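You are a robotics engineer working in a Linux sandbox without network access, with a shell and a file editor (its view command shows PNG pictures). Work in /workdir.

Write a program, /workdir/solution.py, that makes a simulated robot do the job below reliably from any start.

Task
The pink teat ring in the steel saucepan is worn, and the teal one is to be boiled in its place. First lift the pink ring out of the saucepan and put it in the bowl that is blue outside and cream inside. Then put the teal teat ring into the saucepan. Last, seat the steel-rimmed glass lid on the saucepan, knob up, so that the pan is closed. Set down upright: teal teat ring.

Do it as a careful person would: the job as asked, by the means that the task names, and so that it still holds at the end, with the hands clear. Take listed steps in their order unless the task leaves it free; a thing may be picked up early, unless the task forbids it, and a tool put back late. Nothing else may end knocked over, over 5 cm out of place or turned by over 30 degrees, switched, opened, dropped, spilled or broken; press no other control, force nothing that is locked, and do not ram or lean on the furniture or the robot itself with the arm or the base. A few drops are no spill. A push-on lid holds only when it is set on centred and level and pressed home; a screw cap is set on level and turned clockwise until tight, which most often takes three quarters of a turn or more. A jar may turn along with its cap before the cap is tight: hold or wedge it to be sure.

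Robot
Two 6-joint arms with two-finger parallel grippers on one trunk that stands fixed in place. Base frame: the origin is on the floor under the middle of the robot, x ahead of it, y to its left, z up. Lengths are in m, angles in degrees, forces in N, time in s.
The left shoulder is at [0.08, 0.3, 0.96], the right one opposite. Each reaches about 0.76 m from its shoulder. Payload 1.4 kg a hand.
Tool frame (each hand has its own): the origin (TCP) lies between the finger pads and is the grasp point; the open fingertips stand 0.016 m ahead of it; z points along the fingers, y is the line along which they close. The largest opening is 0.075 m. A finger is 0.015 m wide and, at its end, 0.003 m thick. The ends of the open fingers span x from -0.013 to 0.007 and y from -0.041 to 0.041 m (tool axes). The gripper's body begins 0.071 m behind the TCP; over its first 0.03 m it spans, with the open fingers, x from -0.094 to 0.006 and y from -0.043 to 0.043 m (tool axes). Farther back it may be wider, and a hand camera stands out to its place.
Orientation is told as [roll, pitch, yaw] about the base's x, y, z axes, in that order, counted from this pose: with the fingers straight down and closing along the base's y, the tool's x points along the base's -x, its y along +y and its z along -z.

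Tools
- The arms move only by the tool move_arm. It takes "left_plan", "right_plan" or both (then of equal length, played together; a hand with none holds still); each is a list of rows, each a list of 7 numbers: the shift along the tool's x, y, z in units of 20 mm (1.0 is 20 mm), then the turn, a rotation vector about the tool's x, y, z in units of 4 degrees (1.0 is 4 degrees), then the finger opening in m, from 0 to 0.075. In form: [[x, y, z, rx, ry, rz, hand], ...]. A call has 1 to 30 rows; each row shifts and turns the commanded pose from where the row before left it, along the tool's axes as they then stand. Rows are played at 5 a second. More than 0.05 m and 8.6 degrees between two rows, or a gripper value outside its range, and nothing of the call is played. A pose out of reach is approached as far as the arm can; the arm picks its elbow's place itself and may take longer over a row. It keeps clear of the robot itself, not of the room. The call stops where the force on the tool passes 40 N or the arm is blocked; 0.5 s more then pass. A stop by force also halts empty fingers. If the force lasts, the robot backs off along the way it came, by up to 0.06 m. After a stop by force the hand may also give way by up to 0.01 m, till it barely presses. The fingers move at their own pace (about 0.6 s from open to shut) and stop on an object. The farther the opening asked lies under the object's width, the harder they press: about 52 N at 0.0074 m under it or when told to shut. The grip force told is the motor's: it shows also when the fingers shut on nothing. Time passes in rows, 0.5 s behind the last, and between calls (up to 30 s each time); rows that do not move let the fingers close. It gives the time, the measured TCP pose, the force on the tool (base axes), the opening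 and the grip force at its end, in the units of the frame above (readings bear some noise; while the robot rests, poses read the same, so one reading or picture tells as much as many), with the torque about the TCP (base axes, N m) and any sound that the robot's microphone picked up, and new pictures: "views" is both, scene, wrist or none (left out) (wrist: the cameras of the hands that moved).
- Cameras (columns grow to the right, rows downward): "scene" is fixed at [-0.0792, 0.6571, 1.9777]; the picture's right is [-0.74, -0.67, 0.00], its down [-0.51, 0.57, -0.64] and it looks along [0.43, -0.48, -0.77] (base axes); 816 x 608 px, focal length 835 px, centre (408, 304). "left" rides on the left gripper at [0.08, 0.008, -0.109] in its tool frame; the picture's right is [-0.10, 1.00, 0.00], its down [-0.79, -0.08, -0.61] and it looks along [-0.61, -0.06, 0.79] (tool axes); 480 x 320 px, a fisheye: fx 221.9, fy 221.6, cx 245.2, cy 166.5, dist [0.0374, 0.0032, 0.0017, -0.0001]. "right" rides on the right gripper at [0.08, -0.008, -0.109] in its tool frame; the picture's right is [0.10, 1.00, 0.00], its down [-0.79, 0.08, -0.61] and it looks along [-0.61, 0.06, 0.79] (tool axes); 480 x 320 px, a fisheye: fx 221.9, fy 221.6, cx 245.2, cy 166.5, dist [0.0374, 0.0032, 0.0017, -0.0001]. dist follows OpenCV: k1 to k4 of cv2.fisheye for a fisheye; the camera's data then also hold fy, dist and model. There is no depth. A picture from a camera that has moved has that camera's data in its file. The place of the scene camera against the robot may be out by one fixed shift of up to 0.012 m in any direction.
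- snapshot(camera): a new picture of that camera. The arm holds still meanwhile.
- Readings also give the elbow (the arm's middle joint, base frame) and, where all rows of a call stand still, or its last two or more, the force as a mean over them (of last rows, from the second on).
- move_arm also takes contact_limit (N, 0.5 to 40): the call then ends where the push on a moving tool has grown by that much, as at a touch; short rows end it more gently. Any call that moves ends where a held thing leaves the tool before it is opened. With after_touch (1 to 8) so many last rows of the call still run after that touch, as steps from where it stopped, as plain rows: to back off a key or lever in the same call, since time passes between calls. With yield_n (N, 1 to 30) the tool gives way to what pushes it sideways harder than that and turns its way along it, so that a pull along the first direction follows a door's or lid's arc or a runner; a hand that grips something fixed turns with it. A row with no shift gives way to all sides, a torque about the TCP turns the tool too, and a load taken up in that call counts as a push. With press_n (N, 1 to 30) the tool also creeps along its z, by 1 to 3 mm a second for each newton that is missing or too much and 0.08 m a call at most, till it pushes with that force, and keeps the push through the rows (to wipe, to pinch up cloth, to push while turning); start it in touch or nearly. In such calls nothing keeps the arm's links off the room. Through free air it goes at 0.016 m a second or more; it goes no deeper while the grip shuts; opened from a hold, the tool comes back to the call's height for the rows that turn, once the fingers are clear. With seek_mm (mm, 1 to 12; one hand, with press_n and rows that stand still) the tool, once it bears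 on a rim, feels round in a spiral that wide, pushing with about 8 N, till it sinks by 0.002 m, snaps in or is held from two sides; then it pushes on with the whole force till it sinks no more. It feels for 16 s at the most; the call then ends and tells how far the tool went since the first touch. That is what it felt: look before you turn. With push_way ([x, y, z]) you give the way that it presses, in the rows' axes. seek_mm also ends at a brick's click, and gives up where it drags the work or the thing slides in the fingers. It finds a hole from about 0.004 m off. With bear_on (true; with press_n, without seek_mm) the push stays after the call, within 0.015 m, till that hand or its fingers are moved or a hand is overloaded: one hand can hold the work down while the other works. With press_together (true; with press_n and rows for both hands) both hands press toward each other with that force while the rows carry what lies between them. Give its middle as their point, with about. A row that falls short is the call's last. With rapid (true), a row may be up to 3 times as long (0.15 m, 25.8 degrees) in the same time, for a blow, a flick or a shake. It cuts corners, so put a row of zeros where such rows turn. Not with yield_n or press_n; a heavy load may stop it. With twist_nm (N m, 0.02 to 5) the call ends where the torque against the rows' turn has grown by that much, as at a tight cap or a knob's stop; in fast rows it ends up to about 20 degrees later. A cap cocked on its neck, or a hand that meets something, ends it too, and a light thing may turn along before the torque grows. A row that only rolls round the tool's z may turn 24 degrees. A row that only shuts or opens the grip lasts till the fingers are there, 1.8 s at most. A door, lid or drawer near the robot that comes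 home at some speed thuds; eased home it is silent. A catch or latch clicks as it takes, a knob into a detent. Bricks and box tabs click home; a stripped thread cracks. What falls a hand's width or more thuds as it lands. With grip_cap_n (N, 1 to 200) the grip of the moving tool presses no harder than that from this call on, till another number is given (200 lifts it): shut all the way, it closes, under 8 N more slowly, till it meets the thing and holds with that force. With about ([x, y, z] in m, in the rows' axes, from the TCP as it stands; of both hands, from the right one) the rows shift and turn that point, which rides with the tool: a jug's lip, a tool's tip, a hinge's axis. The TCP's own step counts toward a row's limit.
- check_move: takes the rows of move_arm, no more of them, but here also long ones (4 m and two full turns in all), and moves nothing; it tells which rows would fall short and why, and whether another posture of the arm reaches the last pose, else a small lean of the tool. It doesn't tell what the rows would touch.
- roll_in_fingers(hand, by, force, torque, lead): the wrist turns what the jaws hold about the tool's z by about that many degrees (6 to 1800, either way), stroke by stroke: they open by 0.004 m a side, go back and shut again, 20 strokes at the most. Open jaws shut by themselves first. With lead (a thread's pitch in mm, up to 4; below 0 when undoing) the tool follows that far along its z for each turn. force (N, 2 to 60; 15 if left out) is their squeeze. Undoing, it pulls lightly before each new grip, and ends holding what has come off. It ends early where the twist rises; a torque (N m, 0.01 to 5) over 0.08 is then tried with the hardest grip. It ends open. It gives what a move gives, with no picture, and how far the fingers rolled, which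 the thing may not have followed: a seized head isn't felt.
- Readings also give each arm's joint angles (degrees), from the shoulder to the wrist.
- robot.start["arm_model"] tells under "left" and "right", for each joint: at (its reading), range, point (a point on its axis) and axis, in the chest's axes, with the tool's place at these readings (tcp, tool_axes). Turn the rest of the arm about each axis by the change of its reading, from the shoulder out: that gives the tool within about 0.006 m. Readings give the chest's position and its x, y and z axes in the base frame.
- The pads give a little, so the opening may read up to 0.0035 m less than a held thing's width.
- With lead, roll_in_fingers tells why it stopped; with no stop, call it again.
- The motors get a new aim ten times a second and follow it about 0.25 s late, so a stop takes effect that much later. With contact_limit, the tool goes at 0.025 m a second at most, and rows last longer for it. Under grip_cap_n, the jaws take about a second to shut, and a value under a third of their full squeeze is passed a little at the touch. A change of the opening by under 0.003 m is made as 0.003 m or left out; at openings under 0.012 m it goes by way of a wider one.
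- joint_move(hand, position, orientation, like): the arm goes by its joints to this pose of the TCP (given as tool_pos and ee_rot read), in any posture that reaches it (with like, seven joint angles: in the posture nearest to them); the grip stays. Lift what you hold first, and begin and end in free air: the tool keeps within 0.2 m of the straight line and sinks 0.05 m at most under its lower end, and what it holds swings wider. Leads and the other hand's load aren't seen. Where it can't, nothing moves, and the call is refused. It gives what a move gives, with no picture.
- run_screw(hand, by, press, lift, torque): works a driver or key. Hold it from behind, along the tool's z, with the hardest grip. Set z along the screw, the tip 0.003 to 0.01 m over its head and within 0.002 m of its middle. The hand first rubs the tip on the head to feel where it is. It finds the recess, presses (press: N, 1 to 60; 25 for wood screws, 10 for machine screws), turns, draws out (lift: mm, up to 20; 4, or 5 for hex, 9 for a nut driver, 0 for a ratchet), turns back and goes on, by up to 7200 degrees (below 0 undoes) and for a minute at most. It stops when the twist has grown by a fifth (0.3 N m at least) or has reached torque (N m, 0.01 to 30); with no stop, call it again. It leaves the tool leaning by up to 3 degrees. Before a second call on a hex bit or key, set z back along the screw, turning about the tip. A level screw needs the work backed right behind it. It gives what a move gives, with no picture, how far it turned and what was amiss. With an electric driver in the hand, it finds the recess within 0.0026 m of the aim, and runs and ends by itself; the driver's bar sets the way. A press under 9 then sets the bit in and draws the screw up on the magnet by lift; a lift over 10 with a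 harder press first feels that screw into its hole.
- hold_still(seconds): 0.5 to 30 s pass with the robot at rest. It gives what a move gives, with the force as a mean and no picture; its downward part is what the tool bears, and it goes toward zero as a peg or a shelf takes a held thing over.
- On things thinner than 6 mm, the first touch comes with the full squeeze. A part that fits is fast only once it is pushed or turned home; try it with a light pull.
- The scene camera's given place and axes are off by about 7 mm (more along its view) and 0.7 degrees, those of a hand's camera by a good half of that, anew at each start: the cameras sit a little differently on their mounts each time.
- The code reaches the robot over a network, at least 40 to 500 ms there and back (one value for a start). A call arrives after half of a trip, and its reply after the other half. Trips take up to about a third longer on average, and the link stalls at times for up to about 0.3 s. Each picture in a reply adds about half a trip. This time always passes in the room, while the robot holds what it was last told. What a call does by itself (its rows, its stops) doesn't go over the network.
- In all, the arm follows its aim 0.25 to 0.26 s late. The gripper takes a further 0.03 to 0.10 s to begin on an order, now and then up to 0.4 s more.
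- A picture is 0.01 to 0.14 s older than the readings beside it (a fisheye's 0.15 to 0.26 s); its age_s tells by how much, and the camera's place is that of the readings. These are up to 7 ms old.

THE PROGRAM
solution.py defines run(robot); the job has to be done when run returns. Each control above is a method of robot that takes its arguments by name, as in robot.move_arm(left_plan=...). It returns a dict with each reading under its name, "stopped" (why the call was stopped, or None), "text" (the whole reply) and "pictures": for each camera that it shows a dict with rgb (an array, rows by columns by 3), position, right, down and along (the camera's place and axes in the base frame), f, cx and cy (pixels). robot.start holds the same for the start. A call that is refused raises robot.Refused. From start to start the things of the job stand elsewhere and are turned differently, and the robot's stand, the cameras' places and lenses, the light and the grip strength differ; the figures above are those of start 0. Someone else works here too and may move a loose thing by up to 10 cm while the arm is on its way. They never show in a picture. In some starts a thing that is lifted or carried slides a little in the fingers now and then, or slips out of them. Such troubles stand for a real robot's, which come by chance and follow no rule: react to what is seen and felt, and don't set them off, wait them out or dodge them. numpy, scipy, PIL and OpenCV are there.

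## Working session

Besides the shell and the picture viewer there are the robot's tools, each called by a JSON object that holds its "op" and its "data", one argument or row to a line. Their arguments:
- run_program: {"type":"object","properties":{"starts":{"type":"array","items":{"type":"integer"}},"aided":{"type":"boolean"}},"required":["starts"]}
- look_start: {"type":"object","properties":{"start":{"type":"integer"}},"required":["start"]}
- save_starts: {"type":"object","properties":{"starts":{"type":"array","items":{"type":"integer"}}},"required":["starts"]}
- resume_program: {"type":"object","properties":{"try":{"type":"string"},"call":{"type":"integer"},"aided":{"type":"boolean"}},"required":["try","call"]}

Start 0 reads:
time: 0.0
left_tool_pos: [0.398, 0.3, 0.8848]
left_ee_rot: [0.5, -0.4, -0.5]
left_force: [0.4, -0.3, 0.0]
left_wrist_torque: [-0.02, -0.01, -0.03]
left_finger_gap: 0.075
left_grip_force: 0.2
left_joint angles: [0.2, 26.6, 0.0, 93.3, 59.6, 90.5, -0.3]
left_elbow: [0.198, 0.299, 1.196]
right_tool_pos: [0.3055, -0.3003, 0.8842]
right_ee_rot: [-0.3, 0.0, 0.4]
right_force: [-0.2, -0.3, -0.6]
right_wrist_torque: [0.02, 0.01, 0.01]
right_finger_gap: 0.075
right_grip_force: 0.1
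right_joint angles: [0.2, 8.0, 0.0, 118.4, 53.6, 90.3, -0.2]
right_elbow: [0.117, -0.3003, 1.221]
chest position: [0.0001, -0.0001, 0.9599]
chest axes: [[1.0, 0.0, 0.0], [0.0, 1.0, 0.0], [0.0, 0.0, 1.0]]
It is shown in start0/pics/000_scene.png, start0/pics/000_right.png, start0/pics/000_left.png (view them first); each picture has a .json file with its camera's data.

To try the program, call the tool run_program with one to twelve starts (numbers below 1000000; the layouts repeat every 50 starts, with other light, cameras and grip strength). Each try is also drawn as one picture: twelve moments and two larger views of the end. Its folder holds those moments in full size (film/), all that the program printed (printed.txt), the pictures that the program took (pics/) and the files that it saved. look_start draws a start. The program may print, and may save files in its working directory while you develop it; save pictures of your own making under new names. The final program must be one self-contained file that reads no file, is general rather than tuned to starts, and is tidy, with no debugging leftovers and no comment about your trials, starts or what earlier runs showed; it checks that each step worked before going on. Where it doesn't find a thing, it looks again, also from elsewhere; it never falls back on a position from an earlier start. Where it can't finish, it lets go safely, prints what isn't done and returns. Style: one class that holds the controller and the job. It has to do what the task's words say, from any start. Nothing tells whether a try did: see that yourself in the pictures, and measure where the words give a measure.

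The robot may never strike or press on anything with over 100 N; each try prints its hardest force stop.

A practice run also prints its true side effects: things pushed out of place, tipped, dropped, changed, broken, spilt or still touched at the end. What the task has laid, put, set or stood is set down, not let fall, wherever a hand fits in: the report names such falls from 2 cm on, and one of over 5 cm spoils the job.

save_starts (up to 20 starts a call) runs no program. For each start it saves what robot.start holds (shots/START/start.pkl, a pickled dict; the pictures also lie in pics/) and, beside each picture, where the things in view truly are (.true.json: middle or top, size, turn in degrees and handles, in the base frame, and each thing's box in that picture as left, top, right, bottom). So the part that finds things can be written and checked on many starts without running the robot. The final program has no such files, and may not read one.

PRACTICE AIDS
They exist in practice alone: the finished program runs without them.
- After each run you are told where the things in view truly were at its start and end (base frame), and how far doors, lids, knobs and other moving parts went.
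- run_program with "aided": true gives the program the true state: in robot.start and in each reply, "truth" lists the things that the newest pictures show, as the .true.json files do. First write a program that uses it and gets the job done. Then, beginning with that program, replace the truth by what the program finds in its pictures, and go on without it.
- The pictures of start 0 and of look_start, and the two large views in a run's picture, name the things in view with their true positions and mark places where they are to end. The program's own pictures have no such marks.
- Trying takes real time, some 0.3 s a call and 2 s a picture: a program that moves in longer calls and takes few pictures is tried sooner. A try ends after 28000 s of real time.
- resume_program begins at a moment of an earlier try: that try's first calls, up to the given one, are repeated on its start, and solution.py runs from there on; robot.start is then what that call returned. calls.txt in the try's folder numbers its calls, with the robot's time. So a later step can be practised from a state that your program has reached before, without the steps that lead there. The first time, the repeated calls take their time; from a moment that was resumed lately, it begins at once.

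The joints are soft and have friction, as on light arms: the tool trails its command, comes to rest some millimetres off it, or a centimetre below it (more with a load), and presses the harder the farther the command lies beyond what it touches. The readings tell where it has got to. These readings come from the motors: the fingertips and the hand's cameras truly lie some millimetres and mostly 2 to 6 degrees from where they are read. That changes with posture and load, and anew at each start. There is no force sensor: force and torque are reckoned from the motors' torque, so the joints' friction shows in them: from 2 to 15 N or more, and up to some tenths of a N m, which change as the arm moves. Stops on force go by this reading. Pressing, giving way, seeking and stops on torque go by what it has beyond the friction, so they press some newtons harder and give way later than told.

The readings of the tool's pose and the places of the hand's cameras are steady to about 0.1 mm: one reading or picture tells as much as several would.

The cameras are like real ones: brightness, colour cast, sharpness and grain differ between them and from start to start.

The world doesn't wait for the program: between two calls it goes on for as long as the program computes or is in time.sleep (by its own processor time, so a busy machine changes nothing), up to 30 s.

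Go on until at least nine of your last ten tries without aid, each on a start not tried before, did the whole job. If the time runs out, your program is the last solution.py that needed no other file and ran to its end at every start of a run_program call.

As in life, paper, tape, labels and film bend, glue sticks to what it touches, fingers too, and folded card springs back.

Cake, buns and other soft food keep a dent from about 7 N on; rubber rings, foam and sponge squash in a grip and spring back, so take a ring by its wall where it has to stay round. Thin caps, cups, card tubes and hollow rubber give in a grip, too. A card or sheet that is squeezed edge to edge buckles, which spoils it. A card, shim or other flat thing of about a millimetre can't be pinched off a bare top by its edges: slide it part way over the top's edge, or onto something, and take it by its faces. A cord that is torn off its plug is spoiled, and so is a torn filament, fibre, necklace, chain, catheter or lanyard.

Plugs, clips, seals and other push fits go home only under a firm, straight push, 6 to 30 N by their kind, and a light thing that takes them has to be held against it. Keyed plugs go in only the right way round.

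```bash
cd /workdir; ls -laR . | head -50; cat start0/pics/*.json; nproc; free -g; python3 -c "import cv2, numpy, scipy; print(cv2.__version__, numpy.__version__, scipy.__version__)"; python3 --version; pip list 2>/dev/null
```

```text
.:
total 16
drwxr-xr-x  4 agent agent 4096 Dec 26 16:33 .
drwxr-xr-x 22 root  root  4096 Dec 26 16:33 ..
drwxr-xr-x  2 agent agent 4096 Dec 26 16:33 pics
drwxr-xr-x  3 agent agent 4096 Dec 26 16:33 start0

./pics:
total 8
drwxr-xr-x 2 agent agent 4096 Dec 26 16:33 .
drwxr-xr-x 4 agent agent 4096 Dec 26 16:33 ..

./start0:
total 12
drwxr-xr-x 3 agent agent 4096 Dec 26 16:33 .
drwxr-xr-x 4 agent agent 4096 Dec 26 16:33 ..
drwxr-xr-x 2 agent agent 4096 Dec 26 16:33 pics

./start0/pics:
total 1136
drwxr-xr-x 2 agent agent   4096 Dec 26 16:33 .
drwxr-xr-x 3 agent agent   4096 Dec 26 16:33 ..
-rw-r--r-- 1 agent agent    275 Jan  1  1970 000_left.json
-rw-r--r-- 1 agent agent 232191 Jan  1  1970 000_left.png
-rw-r--r-- 1 agent agent    273 Jan  1  1970 000_right.json
-rw-r--r-- 1 agent agent 224739 Jan  1  1970 000_right.png
-rw-r--r-- 1 agent agent    200 Jan  1  1970 000_scene.json
-rw-r--r-- 1 agent agent 680685 Jan  1  1970 000_scene.png
{"position": [0.3181, 0.3073, 0.9939], "right": [0.1061, 0.9943, 0.0078], "down": [0.7818, -0.0883, 0.6172], "along": [0.6145, -0.0593, -0.7867], "f": 221.9, "cx": 245.2, "cy": 166.5, "fy": 221.6, "dist": [0.0374, 0.0032, 0.0017, -0.0001], "model": "fisheye", "age_s": 0.189}{"position": [0.2255, -0.3071, 0.9943], "right": [-0.1046, 0.9945, -0.0062], "down": [0.7855, 0.0864, 0.6128], "along": [0.61, 0.0592, -0.7902], "f": 221.9, "cx": 245.2, "cy": 166.5, "fy": 221.6, "dist": [0.0374, 0.0032, 0.0017, -0.0001], "model": "fisheye", "age_s": 0.21}{"position": [-0.0792, 0.6571, 1.9777], "right": [-0.7403, -0.6723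, 0.0], "down": [-0.5145, 0.5666, -0.6436], "along": [0.4327, -0.4765, -0.7653], "f": 835.2, "cx": 408.0, "cy": 304.0, "age_s": 0.043}2
               total        used        free      shared  buff/cache   available
Mem:               3           0           3           0           0           3
Swap:              0           0           0
4.12.0 2.3.5 1.16.1
Python 3.13.15
```

View /workdir/start0/pics/000_scene.png

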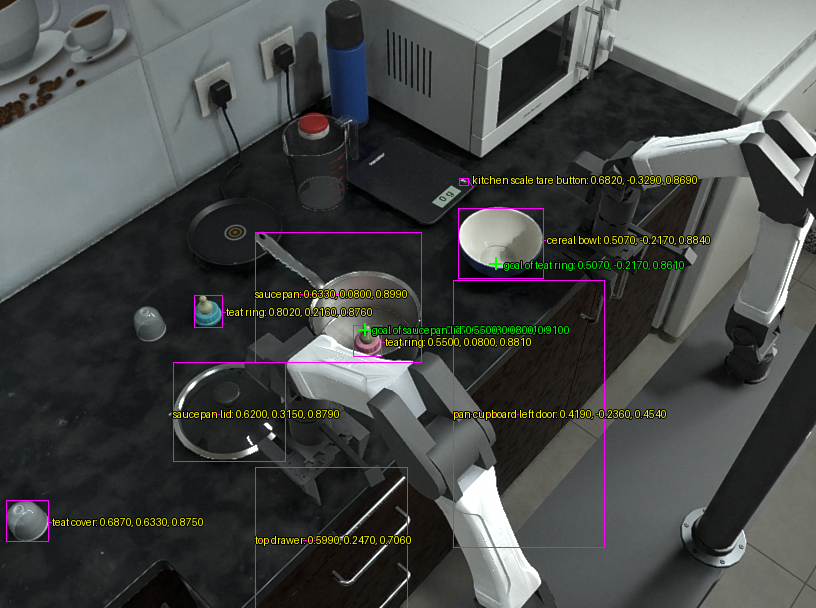

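View /workdir/start0/pics/000_right.png

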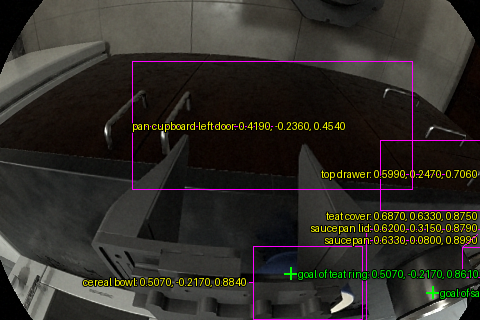

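View /workdir/start0/pics/000_left.png

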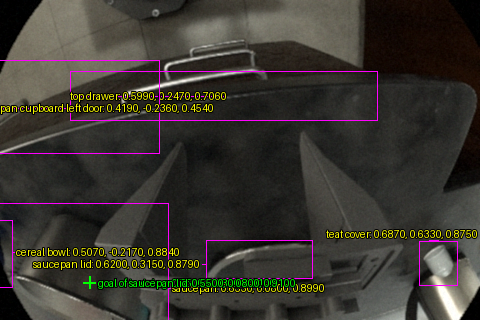

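{"op": "save_starts", "data": {
  "starts": [0,1,2,3,4,5,6,7,8,9,10,11,12,13,14,15,16,17,18,19]
}}

```text
shots/0: start.pkl, pics/000_scene.true.json, pics/000_right.true.json, pics/000_left.true.json
shots/1: start.pkl, pics/000_scene.true.json, pics/000_right.true.json, pics/000_left.true.json
shots/2: start.pkl, pics/000_scene.true.json, pics/000_right.true.json, pics/000_left.true.json
shots/3: start.pkl, pics/000_scene.true.json, pics/000_right.true.json, pics/000_left.true.json
shots/4: start.pkl, pics/000_scene.true.json, pics/000_right.true.json, pics/000_left.true.json
shots/5: start.pkl, pics/000_scene.true.json, pics/000_right.true.json, pics/000_left.true.json
shots/6: start.pkl, pics/000_scene.true.json, pics/000_right.true.json, pics/000_left.true.json
shots/7: start.pkl, pics/000_scene.true.json, pics/000_right.true.json, pics/000_left.true.json
shots/8: start.pkl, pics/000_scene.true.json, pics/000_right.true.json, pics/000_left.true.json
shots/9: start.pkl, pics/000_scene.true.json, pics/000_right.true.json, pics/000_left.true.json
shots/10: start.pkl, pics/000_scene.true.json, pics/000_right.true.json, pics/000_left.true.json
shots/11: start.pkl, pics/000_scene.true.json, pics/000_right.true.json, pics/000_left.true.json
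shots/12: start.pkl, pics/000_scene.true.json, pics/000_right.true.json, pics/000_left.true.json
shots/13: start.pkl, pics/000_scene.true.json, pics/000_right.true.json, pics/000_left.true.json
shots/14: start.pkl, pics/000_scene.true.json, pics/000_right.true.json, pics/000_left.true.json
shots/15: start.pkl, pics/000_scene.true.json, pics/000_right.true.json, pics/000_left.true.json
shots/16: start.pkl, pics/000_scene.true.json, pics/000_right.true.json, pics/000_left.true.json
shots/17: start.pkl, pics/000_scene.true.json, pics/000_right.true.json, pics/000_left.true.json
shots/18: start.pkl, pics/000_scene.true.json, pics/000_right.true.json, pics/000_left.true.json
shots/19: start.pkl, pics/000_scene.true.json, pics/000_right.true.json, pics/000_left.true.json
```

```bash
cd /workdir; ls shots/0 shots/0/pics; cat shots/0/pics/000_scene.true.json; python3 -c "
import pickle
d=pickle.load(open('shots/0/start.pkl','rb'))
for k,v in d.items():
    if k=='pictures':
        for c,p in v.items(): print(c,{a:(b if a!='rgb' else b.shape) for a,b in p.items()})
    else: print(k,repr(v))
"
```

```text
shots/0:
pics
start.pkl

shots/0/pics:
000_left.json
000_left.png
000_left.true.json
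000_right.json
000_right.png
000_right.true.json
000_scene.json
000_scene.png
000_scene.true.json
{"time_s": 0.0, "things": [{"name": "teat ring", "centre": [0.55, 0.08, 0.881], "size": [0.046, 0.046, 0.052], "yaw": -90.0, "tilt": 0, "foot_top_z": [0.855, 0.907], "box": [353, 325, 381, 356]}, {"name": "cereal bowl", "centre": [0.507, -0.217, 0.884], "size": [0.15, 0.148, 0.068], "yaw": 0.0, "tilt": 0, "foot_top_z": [0.85, 0.918], "box": [458, 208, 543, 278]}, {"name": "teat ring", "centre": [0.802, 0.216, 0.876], "size": [0.046, 0.046, 0.052], "yaw": -11.0, "tilt": 0, "foot_top_z": [0.85, 0.902], "box": [194, 295, 222, 327]}, {"name": "saucepan", "centre": [0.633, 0.08, 0.899], "size": [0.344, 0.178, 0.097], "yaw": 0.0, "tilt": 0, "foot_top_z": [0.85, 0.947], "handles": [[0.743, 0.08, 0.935]], "box": [255, 232, 421, 362]}, {"name": "saucepan lid", "centre": [0.62, 0.315, 0.879], "size": [0.18, 0.18, 0.058], "yaw": -136.0, "tilt": 0, "foot_top_z": [0.85, 0.908], "handles": [[0.62, 0.315, 0.902]], "box": [173, 362, 285, 461]}, {"name": "top drawer", "centre": [0.599, 0.247, 0.706], "handles": [[0.376, 0.248, 0.757]], "moves": "slides", "axis": [-1.0, 0.0, 0.0], "now": 0.0, "shut_open": [0.0, 0.38], "box": [255, 467, 407, 608]}, {"name": "kitchen scale tare button", "centre": [0.682, -0.329, 0.869], "handles": [[0.682, -0.329, 0.871]], "moves": "slides", "axis": [0.0, 0.0, -1.0], "now": -0.0, "shut_open": [0.0, 0.002], "box": [459, 178, 468, 185]}, {"name": "teat cover", "centre": [0.687, 0.633, 0.875], "size": [0.047, 0.047, 0.051], "yaw": -90.0, "tilt": 0, "foot_top_z": [0.85, 0.901], "box": [6, 500, 48, 541]}, {"name": "pan cupboard left door", "centre": [0.419, -0.236, 0.454], "handles": [[0.376, -0.405, 0.68]], "moves": "turns", "axis": [0.0, 0.0, -1.0], "pivot": [0.411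, -0.024, 0.092], "now": 0.0, "shut_open": [0.0, 100.0], "box": [453, 280, 604, 547]}]}stopped None
text 'time: 0.0\nleft_tool_pos: [0.398, 0.3, 0.8848]\nleft_ee_rot: [0.5, -0.4, -0.5]\nleft_force: [0.4, -0.3, 0.0]\nleft_wrist_torque: [-0.02, -0.01, -0.03]\nleft_finger_gap: 0.075\nleft_grip_force: 0.2\nleft_joint angles: [0.2, 26.6, 0.0, 93.3, 59.6, 90.5, -0.3]\nleft_elbow: [0.198, 0.299, 1.196]\nright_tool_pos: [0.3055, -0.3003, 0.8842]\nright_ee_rot: [-0.3, 0.0, 0.4]\nright_force: [-0.2, -0.3, -0.6]\nright_wrist_torque: [0.02, 0.01, 0.01]\nright_finger_gap: 0.075\nright_grip_force: 0.1\nright_joint angles: [0.2, 8.0, 0.0, 118.4, 53.6, 90.3, -0.2]\nright_elbow: [0.117, -0.3003, 1.221]\nchest position: [0.0001, -0.0001, 0.9599]\nchest axes: [[1.0, 0.0, 0.0], [0.0, 1.0, 0.0], [0.0, 0.0, 1.0]]'
time 0.0
left_tool_pos [0.398, 0.3, 0.8848]
left_ee_rot [0.5, -0.4, -0.5]
left_force [0.4, -0.3, 0.0]
left_wrist_torque [-0.02, -0.01, -0.03]
left_finger_gap 0.075
left_grip_force 0.2
left_joint angles [0.2, 26.6, 0.0, 93.3, 59.6, 90.5, -0.3]
left_elbow [0.198, 0.299, 1.196]
right_tool_pos [0.3055, -0.3003, 0.8842]
right_ee_rot [-0.3, 0.0, 0.4]
right_force [-0.2, -0.3, -0.6]
right_wrist_torque [0.02, 0.01, 0.01]
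right_finger_gap 0.075
right_grip_force 0.1
right_joint angles [0.2, 8.0, 0.0, 118.4, 53.6, 90.3, -0.2]
right_elbow [0.117, -0.3003, 1.221]
chest position [0.0001, -0.0001, 0.9599]
chest axes [[1.0, 0.0, 0.0], [0.0, 1.0, 0.0], [0.0, 0.0, 1.0]]
scene {'position': array([-0.0792,  0.6571,  1.9777]), 'right': array([-0.7403, -0.6723,  0.    ]), 'down': array([-0.5145,  0.5666, -0.6436]), 'along': array([ 0.4327, -0.4765, -0.7653]), 'f': 835.2, 'cx': 408.0, 'cy': 304.0, 'age_s': 0.043, 'rgb': (608, 816, 3)}
right {'position': array([ 0.2255, -0.3071,  0.9943]), 'right': array([-0.1046,  0.9945, -0.0062]), 'down': array([0.7855, 0.0864, 0.6128]), 'along': array([ 0.61  ,  0.0592, -0.7902]), 'f': 221.9, 'cx': 245.2, 'cy': 166.5, 'fy': 221.6, 'dist': array([ 0.0374,  0.0032,  0.0017, -0.0001]), 'model': 'fisheye', 'age_s': 0.21, 'rgb': (320, 480, 3)}
left {'position': array([0.3181, 0.3073, 0.9939]), 'right': array([0.1061, 0.9943, 0.0078]), 'down': array([ 0.7818, -0.0883,  0.6172]), 'along': array([ 0.6145, -0.0593, -0.7867]), 'f': 221.9, 'cx': 245.2, 'cy': 166.5, 'fy': 221.6, 'dist': array([ 0.0374,  0.0032,  0.0017, -0.0001]), 'model': 'fisheye', 'age_s': 0.189, 'rgb': (320, 480, 3)}
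arm_model {'left': {'at': [0.25, 26.64, 0.0, 93.35, 59.64, 90.46, -0.27], 'range': [[-148.0, 173.0], [-88.0, 118.0], [0.0, 0.0], [2.0, 175.0], [-88.0, 88.0], [2.0, 178.0], [-118.0, 118.0]], 'point': [[0.06, 0.3, -0.0409], [0.08, 0.2999, 0.0], [0.08, 0.2999, 0.0], [0.1984, 0.2994, 0.236], [0.4406, 0.2983, 0.1655], [0.4805, 0.2982, 0.0918], [0.4413, 0.2986, 0.0562]], 'axis': [[0.0, 0.0, -1.0], [0.0043, 1.0, 0.0], [0.0, 0.0, 0.0], [0.0043, 1.0, 0.0], [0.0043, 1.0, 0.0], [1.0, -0.0043, 0.0065], [-0.0065, -0.008, 0.9999]], 'slides': [False, False, False, False, False, False, False], 'tcp': [0.3981, 0.3001, -0.0751], 'tool_axes': [[-0.9999, 0.009, -0.0065], [0.0089, 0.9999, 0.008], [0.0065, 0.008, -0.9999]]}, 'right': {'at': [0.16, 7.96, 0.0, 118.4, 53.61, 90.31, -0.24], 'range': [[-148.0, 173.0], [-88.0, 118.0], [0.0, 0.0], [2.0, 175.0], [-88.0, 88.0], [2.0, 178.0], [-118.0, 118.0]], 'point': [[0.06, -0.3, -0.0409], [0.08, -0.2999, 0.0], [0.08, -0.2999, 0.0], [0.1165, -0.2998, 0.2615], [0.3494, -0.2992, 0.1646], [0.389, -0.2991, 0.0906], [0.3495, -0.2994, 0.0553]], 'axis': [[0.0, 0.0, 1.0], [-0.0028, 1.0, 0.0], [0.0, 0.0, 0.0], [-0.0028, 1.0, 0.0], [-0.0028, 1.0, 0.0], [-1.0, -0.0028, -0.0008], [0.0008, -0.0054, -1.0]], 'slides': [False, False, False, False, False, False, False], 'tcp': [0.3056, -0.3004, -0.0758], 'tool_axes': [[-1.0, -0.007, -0.0007], [-0.007, 1.0, -0.0054], [0.0008, -0.0054, -1.0]]}}
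```

View /workdir/shots/0/pics/000_scene.png

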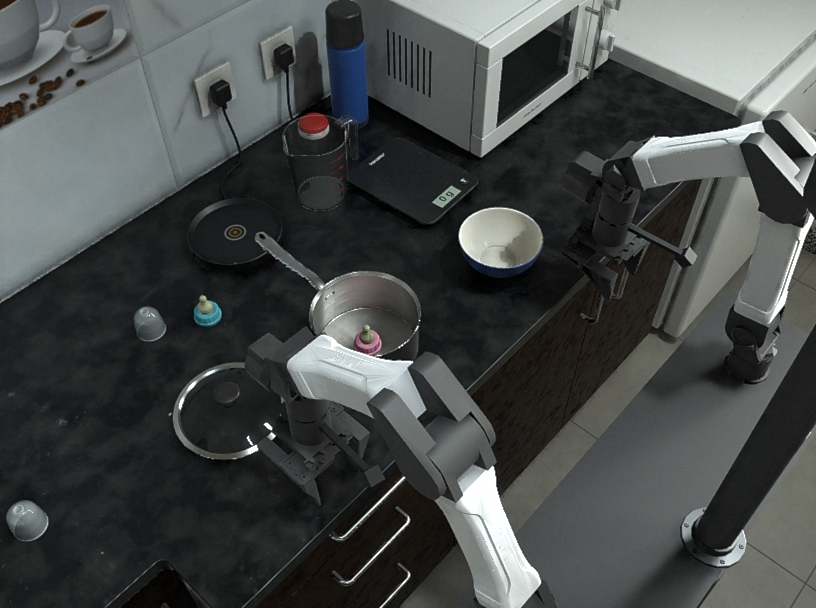

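{"op": "save_starts", "data": {
  "starts": [20,21,22,23,24,25,26,27,28,29,30,31,32,33,34,35,36,37,38,39]
}}

```text
shots/20: start.pkl, pics/000_scene.true.json, pics/000_right.true.json, pics/000_left.true.json
shots/21: start.pkl, pics/000_scene.true.json, pics/000_right.true.json, pics/000_left.true.json
shots/22: start.pkl, pics/000_scene.true.json, pics/000_right.true.json, pics/000_left.true.json
shots/23: start.pkl, pics/000_scene.true.json, pics/000_right.true.json, pics/000_left.true.json
shots/24: start.pkl, pics/000_scene.true.json, pics/000_right.true.json, pics/000_left.true.json
shots/25: start.pkl, pics/000_scene.true.json, pics/000_right.true.json, pics/000_left.true.json
shots/26: start.pkl, pics/000_scene.true.json, pics/000_right.true.json, pics/000_left.true.json
shots/27: start.pkl, pics/000_scene.true.json, pics/000_right.true.json, pics/000_left.true.json
shots/28: start.pkl, pics/000_scene.true.json, pics/000_right.true.json, pics/000_left.true.json
shots/29: start.pkl, pics/000_scene.true.json, pics/000_right.true.json, pics/000_left.true.json
shots/30: start.pkl, pics/000_scene.true.json, pics/000_right.true.json, pics/000_left.true.json
shots/31: start.pkl, pics/000_scene.true.json, pics/000_right.true.json, pics/000_left.true.json
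shots/32: start.pkl, pics/000_scene.true.json, pics/000_right.true.json, pics/000_left.true.json
shots/33: start.pkl, pics/000_scene.true.json, pics/000_right.true.json, pics/000_left.true.json
shots/34: start.pkl, pics/000_scene.true.json, pics/000_right.true.json, pics/000_left.true.json
shots/35: start.pkl, pics/000_scene.true.json, pics/000_right.true.json, pics/000_left.true.json
shots/36: start.pkl, pics/000_scene.true.json, pics/000_right.true.json, pics/000_left.true.json
shots/37: start.pkl, pics/000_scene.true.json, pics/000_right.true.json, pics/000_left.true.json
shots/38: start.pkl, pics/000_scene.true.json, pics/000_right.true.json, pics/000_left.true.json
shots/39: start.pkl, pics/000_scene.true.json, pics/000_right.true.json, pics/000_left.true.json
```

```bash
cd /workdir; cat > tab.py <<'E'
import json,pickle,glob,numpy as np,sys
for s in sorted(int(x.split('/')[1]) for x in glob.glob('shots/*')):
    d=pickle.load(open(f'shots/{s}/start.pkl','rb'))
    t=json.load(open(f'shots/{s}/pics/000_scene.true.json'))['things']
    print(s,'L',d['left_tool_pos'],'R',d['right_tool_pos'],'chest',d['chest position'],'cam',d['pictures']['scene']['position'],d['pictures']['scene']['f'])
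    for x in t:
        if 'size' in x: print('    ',x['name'],x['centre'],x['size'],x['yaw'],x['foot_top_z'],x.get('handles',''))
E
python3 tab.py | head -150
```

```text
0 L [0.398, 0.3, 0.8848] R [0.3055, -0.3003, 0.8842] chest [0.0001, -0.0001, 0.9599] cam [-0.0792  0.6571  1.9777] 835.2
     teat ring [0.55, 0.08, 0.881] [0.046, 0.046, 0.052] -90.0 [0.855, 0.907] 
     cereal bowl [0.507, -0.217, 0.884] [0.15, 0.148, 0.068] 0.0 [0.85, 0.918] 
     teat ring [0.802, 0.216, 0.876] [0.046, 0.046, 0.052] -11.0 [0.85, 0.902] 
     saucepan [0.633, 0.08, 0.899] [0.344, 0.178, 0.097] 0.0 [0.85, 0.947] [[0.743, 0.08, 0.935]]
     saucepan lid [0.62, 0.315, 0.879] [0.18, 0.18, 0.058] -136.0 [0.85, 0.908] [[0.62, 0.315, 0.902]]
     teat cover [0.687, 0.633, 0.875] [0.047, 0.047, 0.051] -90.0 [0.85, 0.901] 
1 L [0.3984, 0.2993, 0.8858] R [0.3074, -0.3004, 0.8848] chest [0.0002, -0.0001, 0.9599] cam [ 0.8616 -0.371   1.7561] 679.5
     teat ring [0.5, -0.02, 0.881] [0.046, 0.046, 0.052] -90.0 [0.855, 0.907] 
     cereal bowl [0.448, -0.312, 0.884] [0.15, 0.148, 0.068] 78.0 [0.85, 0.918] 
     teat ring [0.676, 0.262, 0.876] [0.046, 0.046, 0.052] -87.0 [0.85, 0.902] 
     saucepan [0.583, -0.02, 0.899] [0.344, 0.178, 0.097] 0.0 [0.85, 0.947] [[0.693, -0.02, 0.935]]
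     saucepan lid [0.483, 0.284, 0.879] [0.18, 0.18, 0.058] -41.0 [0.85, 0.908] [[0.483, 0.284, 0.902]]
     teat cover [0.637, 0.533, 0.875] [0.047, 0.047, 0.051] -90.0 [0.85, 0.901] 
     kitchen scale [0.715, -0.37, 0.859] [0.17, 0.22, 0.018] -87.0 [0.85, 0.868] 
     spare teat cover [0.8, 0.2, 0.875] [0.047, 0.047, 0.051] -90.0 [0.85, 0.901] 
2 L [0.3971, 0.2975, 0.8858] R [0.3066, -0.2988, 0.8844] chest [0.0, 0.0001, 0.96] cam [0.7515 0.6704 1.6007] 709.6
     teat ring [0.5, 0.08, 0.881] [0.046, 0.046, 0.052] -90.0 [0.855, 0.907] 
     cereal bowl [0.471, -0.2, 0.884] [0.15, 0.148, 0.068] -7.0 [0.85, 0.918] 
     teat ring [0.698, 0.275, 0.876] [0.046, 0.046, 0.052] -25.0 [0.85, 0.902] 
     saucepan [0.583, 0.08, 0.899] [0.344, 0.178, 0.097] 0.0 [0.85, 0.947] [[0.693, 0.08, 0.935]]
     saucepan lid [0.527, 0.292, 0.879] [0.18, 0.18, 0.058] -76.0 [0.85, 0.908] [[0.527, 0.292, 0.902]]
     spare teat cover [0.8, 0.3, 0.875] [0.047, 0.047, 0.051] -90.0 [0.85, 0.901] 
     kitchen scale [0.715, -0.27, 0.859] [0.17, 0.22, 0.018] -87.0 [0.85, 0.868] 
     teat cover [0.637, 0.633, 0.875] [0.047, 0.047, 0.051] -90.0 [0.85, 0.901] 
3 L [0.3065, 0.2981, 0.8844] R [0.3063, -0.2983, 0.884] chest [0.0, -0.0001, 0.9602] cam [0.5186 0.7909 1.5819] 625.2
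     teat ring [0.5, 0.08, 0.881] [0.046, 0.046, 0.052] -90.0 [0.855, 0.907] 
     cereal bowl [0.447, -0.253, 0.884] [0.15, 0.148, 0.068] 177.0 [0.85, 0.918] 
     teat ring [0.704, 0.226, 0.876] [0.046, 0.046, 0.052] 159.0 [0.85, 0.902] 
     saucepan [0.583, 0.08, 0.899] [0.344, 0.178, 0.097] 0.0 [0.85, 0.947] [[0.693, 0.08, 0.935]]
     saucepan lid [0.449, 0.336, 0.879] [0.18, 0.18, 0.058] -51.0 [0.85, 0.908] [[0.449, 0.336, 0.902]]
     kitchen scale [0.715, -0.27, 0.859] [0.17, 0.22, 0.018] -87.0 [0.85, 0.868] 
4 L [0.3064, 0.2979, 0.8843] R [0.3056, -0.3004, 0.8842] chest [-0.0001, -0.0, 0.9599] cam [0.0811 0.5007 1.7556] 618.7
     teat ring [0.5, 0.03, 0.881] [0.046, 0.046, 0.052] -90.0 [0.855, 0.907] 
     cereal bowl [0.457, -0.201, 0.884] [0.15, 0.148, 0.068] -62.0 [0.85, 0.918] 
     teat ring [0.699, 0.263, 0.876] [0.046, 0.046, 0.052] -115.0 [0.85, 0.902] 
     saucepan [0.583, 0.03, 0.899] [0.344, 0.178, 0.097] 0.0 [0.85, 0.947] [[0.693, 0.03, 0.935]]
     saucepan lid [0.47, 0.368, 0.879] [0.18, 0.18, 0.058] -48.0 [0.85, 0.908] [[0.47, 0.368, 0.902]]
     kitchen scale [0.715, -0.32, 0.859] [0.17, 0.22, 0.018] -87.0 [0.85, 0.868] 
     teat cover [0.637, 0.583, 0.875] [0.047, 0.047, 0.051] -90.0 [0.85, 0.901] 
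5 L [0.3976, 0.298, 0.8848] R [0.3059, -0.2999, 0.8843] chest [-0.0001, -0.0001, 0.96] cam [0.5878 0.6194 1.7816] 567.1
     teat ring [0.55, 0.08, 0.881] [0.046, 0.046, 0.052] -90.0 [0.855, 0.907] 
     cereal bowl [0.465, -0.27, 0.884] [0.15, 0.148, 0.068] 75.0 [0.85, 0.918] 
     teat ring [0.718, 0.251, 0.876] [0.046, 0.046, 0.052] -14.0 [0.85, 0.902] 
     saucepan [0.633, 0.08, 0.899] [0.344, 0.178, 0.097] 0.0 [0.85, 0.947] [[0.743, 0.08, 0.935]]
     saucepan lid [0.547, 0.371, 0.879] [0.18, 0.18, 0.058] -111.0 [0.85, 0.908] [[0.547, 0.371, 0.902]]
     teat cover [0.687, 0.633, 0.875] [0.047, 0.047, 0.051] -90.0 [0.85, 0.901] 
6 L [0.3993, 0.2982, 0.8874] R [0.4007, -0.2978, 0.8925] chest [0.0001, 0.0001, 0.96] cam [-0.0334  0.7016  2.0897] 835.2
     teat ring [0.5, 0.08, 0.881] [0.046, 0.046, 0.052] -90.0 [0.855, 0.907] 
     cereal bowl [0.418, -0.236, 0.884] [0.15, 0.148, 0.068] 15.0 [0.85, 0.918] 
     teat ring [0.699, 0.328, 0.876] [0.046, 0.046, 0.052] -87.0 [0.85, 0.902] 
     saucepan [0.583, 0.08, 0.899] [0.344, 0.178, 0.097] 0.0 [0.85, 0.947] [[0.693, 0.08, 0.935]]
     saucepan lid [0.467, 0.425, 0.879] [0.18, 0.18, 0.058] 163.0 [0.85, 0.908] [[0.467, 0.425, 0.902]]
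     kitchen scale [0.715, -0.27, 0.859] [0.17, 0.22, 0.018] -87.0 [0.85, 0.868] 
     spare teat cover [0.8, 0.3, 0.875] [0.047, 0.047, 0.051] -90.0 [0.85, 0.901] 
     teat cover [0.637, 0.633, 0.875] [0.047, 0.047, 0.051] -90.0 [0.85, 0.901] 
7 L [0.3968, 0.2989, 0.8843] R [0.3032, -0.3017, 0.8844] chest [-0.0, 0.0001, 0.96] cam [ 0.2783 -0.6401  1.6133] 674.0
     teat ring [0.55, -0.02, 0.881] [0.046, 0.046, 0.052] -90.0 [0.855, 0.907] 
     cereal bowl [0.477, -0.294, 0.884] [0.15, 0.148, 0.068] -128.0 [0.85, 0.918] 
     teat ring [0.727, 0.206, 0.876] [0.046, 0.046, 0.052] 3.0 [0.85, 0.902] 
     saucepan [0.633, -0.02, 0.899] [0.344, 0.178, 0.097] 0.0 [0.85, 0.947] [[0.743, -0.02, 0.935]]
     saucepan lid [0.48, 0.235, 0.879] [0.18, 0.18, 0.058] -111.0 [0.85, 0.908] [[0.48, 0.235, 0.902]]
     teat cover [0.687, 0.533, 0.875] [0.047, 0.047, 0.051] -90.0 [0.85, 0.901] 
8 L [0.4, 0.2974, 0.895] R [0.3073, -0.2994, 0.8847] chest [0.0, -0.0, 0.9601] cam [ 0.2061 -0.8247  1.9176] 835.2
     teat ring [0.5, -0.02, 0.881] [0.046, 0.046, 0.052] -90.0 [0.855, 0.907] 
     cereal bowl [0.473, -0.3, 0.884] [0.15, 0.148, 0.068] -130.0 [0.85, 0.918] 
     teat ring [0.717, 0.117, 0.876] [0.046, 0.046, 0.052] 160.0 [0.85, 0.902] 
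     saucepan [0.583, -0.02, 0.899] [0.344, 0.178, 0.097] 0.0 [0.85, 0.947] [[0.693, -0.02, 0.935]]
     saucepan lid [0.501, 0.254, 0.879] [0.18, 0.18, 0.058] -148.0 [0.85, 0.908] [[0.501, 0.254, 0.902]]
     teat cover [0.637, 0.533, 0.875] [0.047, 0.047, 0.051] -90.0 [0.85, 0.901] 
     spare teat cover [0.8, 0.2, 0.875] [0.047, 0.047, 0.051] -90.0 [0.85, 0.901] 
     kitchen scale [0.715, -0.37, 0.859] [0.17, 0.22, 0.018] -87.0 [0.85, 0.868] 
9 L [0.3933, 0.2976, 0.892] R [0.3065, -0.2991, 0.8841] chest [0.0001, 0.0, 0.9599] cam [0.6163 0.9196 2.0051] 804.8
     teat ring [0.5, 0.08, 0.881] [0.046, 0.046, 0.052] -90.0 [0.855, 0.907] 
     cereal bowl [0.462, -0.211, 0.884] [0.15, 0.148, 0.068] -135.0 [0.85, 0.918] 
     teat ring [0.738, 0.253, 0.876] [0.046, 0.046, 0.052] -97.0 [0.85, 0.902] 
     saucepan [0.583, 0.08, 0.899] [0.344, 0.178, 0.097] 0.0 [0.85, 0.947] [[0.693, 0.08, 0.935]]
     saucepan lid [0.572, 0.396, 0.879] [0.18, 0.18, 0.058] 126.0 [0.85, 0.908] [[0.572, 0.396, 0.902]]
     spare teat cover [0.8, 0.3, 0.875] [0.047, 0.047, 0.051] -90.0 [0.85, 0.901] 
     kitchen scale [0.715, -0.27, 0.859] [0.17, 0.22, 0.018] -87.0 [0.85, 0.868] 
     teat cover [0.637, 0.633, 0.875] [0.047, 0.047, 0.051] -90.0 [0.85, 0.901] 
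10 L [0.3082, 0.3018, 0.8899] R [0.4015, -0.2978, 0.8967] chest [0.0001, -0.0001, 0.9602] cam [0.4422 0.7493 1.5915] 622.7
     teat ring [0.5, 0.08, 0.881] [0.046, 0.046, 0.052] -90.0 [0.855, 0.907] 
     cereal bowl [0.402, -0.236, 0.884] [0.15, 0.148, 0.068] 135.0 [0.85, 0.918] 
     teat ring [0.637, 0.252, 0.876] [0.046, 0.046, 0.052] -62.0 [0.85, 0.902] 
     saucepan [0.583, 0.08, 0.899] [0.344, 0.178, 0.097] 0.0 [0.85, 0.947] [[0.693, 0.08, 0.935]]
     saucepan lid [0.411, 0.313, 0.879] [0.18, 0.18, 0.058] 113.0 [0.85, 0.908] [[0.411, 0.313, 0.902]]
     kitchen scale [0.715, -0.27, 0.859] [0.17, 0.22, 0.018] -87.0 [0.85, 0.868] 
11 L [0.3058, 0.3008, 0.8849] R [0.3055, -0.2992, 0.8841] chest [-0.0, -0.0001, 0.9597] cam [ 0.3742 -0.5484  1.6672] 671.2
     teat ring [0.5, 0.03, 0.881] [0.046, 0.046, 0.052] -90.0 [0.855, 0.907] 
     cereal bowl [0.454, -0.205, 0.884] [0.15, 0.148, 0.068] -157.0 [0.85, 0.918] 
     teat ring [0.682, 0.248, 0.876] [0.046, 0.046, 0.052] -84.0 [0.85, 0.902] 
     saucepan [0.583, 0.03, 0.899] [0.344, 0.178, 0.097] 0.0 [0.85, 0.947] [[0.693, 0.03, 0.935]]
     saucepan lid [0.458, 0.267, 0.879] [0.18, 0.18, 0.058] -143.0 [0.85, 0.908] [[0.458, 0.267, 0.902]]
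     kitchen scale [0.715, -0.32, 0.859] [0.17, 0.22, 0.018] -87.0 [0.85, 0.868] 
     teat cover [0.637, 0.583, 0.875] [0.047, 0.047, 0.051] -90.0 [0.85, 0.901] 
12 L [0.3071, 0.3022, 0.8862] R [0.3795, -0.4097, 0.8853] chest [-0.0001, 0.0001, 0.9599] cam [ 0.8477 -0.608   1.5711] 835.2
     teat ring [0.5, -0.02, 0.881] [0.046, 0.046, 0.052] -90.0 [0.855, 0.907] 
     cereal bowl [0.422, -0.225, 0.884] [0.15, 0.148, 0.068] 157.0 [0.85, 0.918] 
     teat ring [0.695, 0.136, 0.876] [0.046, 0.046, 0.052] -75.0 [0.85, 0.902] 
     saucepan [0.583, -0.02, 0.899] [0.344, 0.178, 0.097] 0.0 [0.85, 0.947] [[0.693, -0.02, 0.935]]
     saucepan lid [0.423, 0.221, 0.879] [0.18, 0.18, 0.058] -107.0 [0.85, 0.908] [[0.423, 0.221, 0.902]]
     kitchen scale [0.715, -0.37, 0.859] [0.17, 0.22, 0.018] -87.0 [0.85, 0.868] 
     teat cover [0.637, 0.533, 0.875] [0.047, 0.047, 0.051] -90.0 [0.85, 0.901] 
13 L [0.3941, 0.3023, 0.8905] R [0.3978, -0.3008, 0.8849] chest [-0.0001, 0.0001, 0.9599] cam [ 0.8676 -0.873   1.8948] 835.2
     teat ring [0.55, 0.03, 0.881] [0.046, 0.046, 0.052] -90.0 [0.855, 0.907] 
     cereal bowl [0.541, -0.344, 0.884] [0.15, 0.148, 0.068] -93.0 [0.85, 0.918] 
     teat ring [0.782, 0.23, 0.876] [0.046, 0.046, 0.052] -57.0 [0.85, 0.902] 
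     saucepan [0.633, 0.03, 0.899] [0.344, 0.178, 0.097] 0.0 [0.85, 0.947] [[0.743, 0.03, 0.935]]
     saucepan lid [0.548, 0.348, 0.879] [0.18, 0.18, 0.058] 71.0 [0.85, 0.908] [[0.548, 0.348, 0.902]]
     kitchen scale [0.765, -0.32, 0.859] [0.17, 0.22, 0.018] -87.0 [0.85, 0.868] 
     teat cover [0.687, 0.583, 0.875] [0.047, 0.047, 0.051] -90.0 [0.85, 0.901] 
14 L [0.3051, 0.298, 0.884] R [0.5012, -0.2994, 0.8794] chest [0.0002, -0.0, 0.96] cam [0.0945 1.0302 2.3218] 835.2
     teat ring [0.5, 0.03, 0.881] [0.046, 0.046, 0.052] -90.0 [0.855, 0.907] 
     cereal bowl [0.404, -0.194, 0.884] [0.15, 0.148, 0.068] -144.0 [0.85, 0.918] 
     teat ring [0.607, 0.184, 0.876] [0.046, 0.046, 0.052] 157.0 [0.85, 0.902] 
     saucepan [0.583, 0.03, 0.899] [0.344, 0.178, 0.097] 0.0 [0.85, 0.947] [[0.693, 0.03, 0.935]]
     saucepan lid [0.453, 0.355, 0.879] [0.18, 0.18, 0.058] -10.0 [0.85, 0.908] [[0.453, 0.355, 0.902]]
     kitchen scale [0.715, -0.32, 0.859] [0.17, 0.22, 0.018] -87.0 [0.85, 0.868] 
     measuring jug [0.83, -0.197, 0.922] [0.173, 0.12, 0.145] -90.0 [0.85, 0.995] [[0.83, -0.278, 0.93]]
     teat cover [0.637, 0.583, 0.875] [0.047, 0.047, 0.051] -90.0 [0.85, 0.901] 
     kitchen timer [0.95, -0.28, 0.867] [0.062, 0.062, 0.034] -90.0 [0.85, 0.884] 
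15 L [0.3047, 0.3005, 0.8847] R [0.3069, -0.3, 0.8846] chest [-0.0001, 0.0001, 0.9599] cam [0.6741 0.7736 1.5073] 730.3
     teat ring [0.5, -0.02, 0.881] [0.046, 0.046, 0.052] -90.0 [0.855, 0.907] 
     cereal bowl [0.459, -0.295, 0.884] [0.15, 0.148, 0.068] -97.0 [0.85, 0.918] 
     teat ring [0.576, 0.129, 0.876] [0.046, 0.046, 0.052] -101.0 [0.85, 0.902] 
     saucepan [0.583, -0.02, 0.899] [0.344, 0.178, 0.097] 0.0 [0.85, 0.947] [[0.693, -0.02, 0.935]]
     saucepan lid [0.434, 0.3, 0.879] [0.18, 0.18, 0.058] 128.0 [0.85, 0.908] [[0.434, 0.3, 0.902]]
     teat cover [0.637, 0.533, 0.875] [0.047, 0.047, 0.051] -90.0 [0.85, 0.901] 
     kitchen scale [0.715, -0.37, 0.859] [0.17, 0.22, 0.018] -87.0 [0.85, 0.868] 
16 L [0.3967, 0.3033, 0.8848] R [0.4963, -0.2977, 0.8766] chest [0.0001, -0.0001, 0.9601] cam [0.7033 0.7389 1.4991] 664.0
     teat ring [0.5, -0.02, 0.881] [0.046, 0.046, 0.052] -90.0 [0.855, 0.907] 
     cereal bowl [0.411, -0.275, 0.884] [0.15, 0.148, 0.068] -88.0 [0.85, 0.918] 
     teat ring [0.686, 0.114, 0.876] [0.046, 0.046, 0.052] 167.0 [0.85, 0.902] 
     saucepan [0.583, -0.02, 0.899] [0.344, 0.178, 0.097] 0.0 [0.85, 0.947] [[0.693, -0.02, 0.935]]
     saucepan lid [0.57, 0.29, 0.879] [0.18, 0.18, 0.058] 29.0 [0.85, 0.908] [[0.57, 0.29, 0.902]]
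     kitchen scale [0.715, -0.37, 0.859] [0.17, 0.22, 0.018] -87.0 [0.85, 0.868] 
     teat cover [0.637, 0.533, 0.875] [0.047, 0.047, 0.051] -90.0 [0.85, 0.901] 
     measuring jug [0.83, -0.247, 0.922] [0.173, 0.12, 0.145] -90.0 [0.85, 0.995] [[0.83, -0.328, 0.93]]
     spare teat cover [0.8, 0.2, 0.875] [0.047, 0.047, 0.051] -90.0 [0.85, 0.901] 
     kettle base [0.86, -0.04, 0.861] [0.174, 0.176, 0.023] -90.0 [0.85, 0.873] 
17 L [0.3962, 0.2991, 0.8846] R [0.3057, -0.3004, 0.8845] chest [0.0001, 0.0001, 0.9601] cam [0.2609 0.6225 1.5932] 659.4
     teat ring [0.55, -0.02, 0.881] [0.046, 0.046, 0.052] -90.0 [0.855, 0.907] 
     cereal bowl [0.492, -0.274, 0.884] [0.15, 0.148, 0.068] -97.0 [0.85, 0.918] 
     teat ring [0.762, 0.122, 0.876] [0.046, 0.046, 0.052] -16.0 [0.85, 0.902] 
     saucepan [0.633, -0.02, 0.899] [0.344, 0.178, 0.097] 0.0 [0.85, 0.947] [[0.743, -0.02, 0.935]]
     saucepan lid [0.642, 0.286, 0.879] [0.18, 0.18, 0.058] -6.0 [0.85, 0.908] [[0.642, 0.286, 0.902]]
     teat cover [0.687, 0.533, 0.875] [0.047, 0.047, 0.051] -90.0 [0.85, 0.901] 
18 L [0.3978, 0.3006, 0.8856] R [0.3065, -0.2998, 0.8847] chest [-0.0, -0.0, 0.9601] cam [0.8124 0.7378 1.7106] 657.6
     teat ring [0.55, 0.08, 0.881] [0.046, 0.046, 0.052] -90.0 [0.855, 0.907] Traceback (most recent call last):
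  File "/workdir/tab.py", line 7, in <module>
    if 'size' in x: print('    ',x['name'],x['centre'],x['size'],x['yaw'],x['foot_top_z'],x.get('handles',''))
                    ~~~~~^^^^^^^^^^^^^^^^^^^^^^^^^^^^^^^^^^^^^^^^^^^^^^^^^^^^^^^^^^^^^^^^^^^^^^^^^^^^^^^^^^^^^
BrokenPipeError: [Errno 32] Broken pipe
```

{"op": "save_starts", "data": {
  "starts": [40,41,42,43,44,45,46,47,48,49,50,51,52,53,54,55,56,57,58,59]
}}

```text
shots/40: start.pkl, pics/000_scene.true.json, pics/000_right.true.json, pics/000_left.true.json
shots/41: start.pkl, pics/000_scene.true.json, pics/000_right.true.json, pics/000_left.true.json
shots/42: start.pkl, pics/000_scene.true.json, pics/000_right.true.json, pics/000_left.true.json
shots/43: start.pkl, pics/000_scene.true.json, pics/000_right.true.json, pics/000_left.true.json
shots/44: start.pkl, pics/000_scene.true.json, pics/000_right.true.json, pics/000_left.true.json
shots/45: start.pkl, pics/000_scene.true.json, pics/000_right.true.json, pics/000_left.true.json
shots/46: start.pkl, pics/000_scene.true.json, pics/000_right.true.json, pics/000_left.true.json
shots/47: start.pkl, pics/000_scene.true.json, pics/000_right.true.json, pics/000_left.true.json
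shots/48: start.pkl, pics/000_scene.true.json, pics/000_right.true.json, pics/000_left.true.json
shots/49: start.pkl, pics/000_scene.true.json, pics/000_right.true.json, pics/000_left.true.json
shots/50: start.pkl, pics/000_scene.true.json, pics/000_right.true.json, pics/000_left.true.json
shots/51: start.pkl, pics/000_scene.true.json, pics/000_right.true.json, pics/000_left.true.json
shots/52: start.pkl, pics/000_scene.true.json, pics/000_right.true.json, pics/000_left.true.json
shots/53: start.pkl, pics/000_scene.true.json, pics/000_right.true.json, pics/000_left.true.json
shots/54: start.pkl, pics/000_scene.true.json, pics/000_right.true.json, pics/000_left.true.json
shots/55: start.pkl, pics/000_scene.true.json, pics/000_right.true.json, pics/000_left.true.json
start 56: the simulator could not run this start; take another
shots/57: start.pkl, pics/000_scene.true.json, pics/000_right.true.json, pics/000_left.true.json
shots/58: start.pkl, pics/000_scene.true.json, pics/000_right.true.json, pics/000_left.true.json
shots/59: start.pkl, pics/000_scene.true.json, pics/000_right.true.json, pics/000_left.true.json
```

```bash
cd /workdir; cat > mont.py <<'E'
import sys,cv2,numpy as np
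def mont(files,cols,w,out,labels=None):
    ims=[]
    for i,f in enumerate(files):
        im=cv2.imread(f) if isinstance(f,str) else f
        h=int(im.shape[0]*w/im.shape[1])
        im=cv2.resize(im,(w,h),interpolation=cv2.INTER_AREA if w<im.shape[1] else cv2.INTER_CUBIC)
        if labels: cv2.putText(im,str(labels[i]),(4,16),cv2.FONT_HERSHEY_SIMPLEX,0.5,(0,255,255),1)
        ims.append(im)
    H=max(i.shape[0] for i in ims)
    ims=[np.pad(i,((0,H-i.shape[0]),(0,0),(0,0))) for i in ims]
    while len(ims)%cols: ims.append(np.zeros_like(ims[0]))
    cv2.imwrite(out,np.vstack([np.hstack(ims[i:i+cols]) for i in range(0,len(ims),cols)]))
if __name__=='__main__':
    ss=sys.argv[1:]
    mont([f'shots/{s}/pics/000_scene.png' for s in ss],3,612,'m.png',ss)
E
python3 mont.py 1 2 3 4 5 6 7 8 9; cp m.png m1.png;  python3 mont.py 10 11 12 13 14 15 16 17 18; cp m.png m2.png
```

```text
(no output)
```

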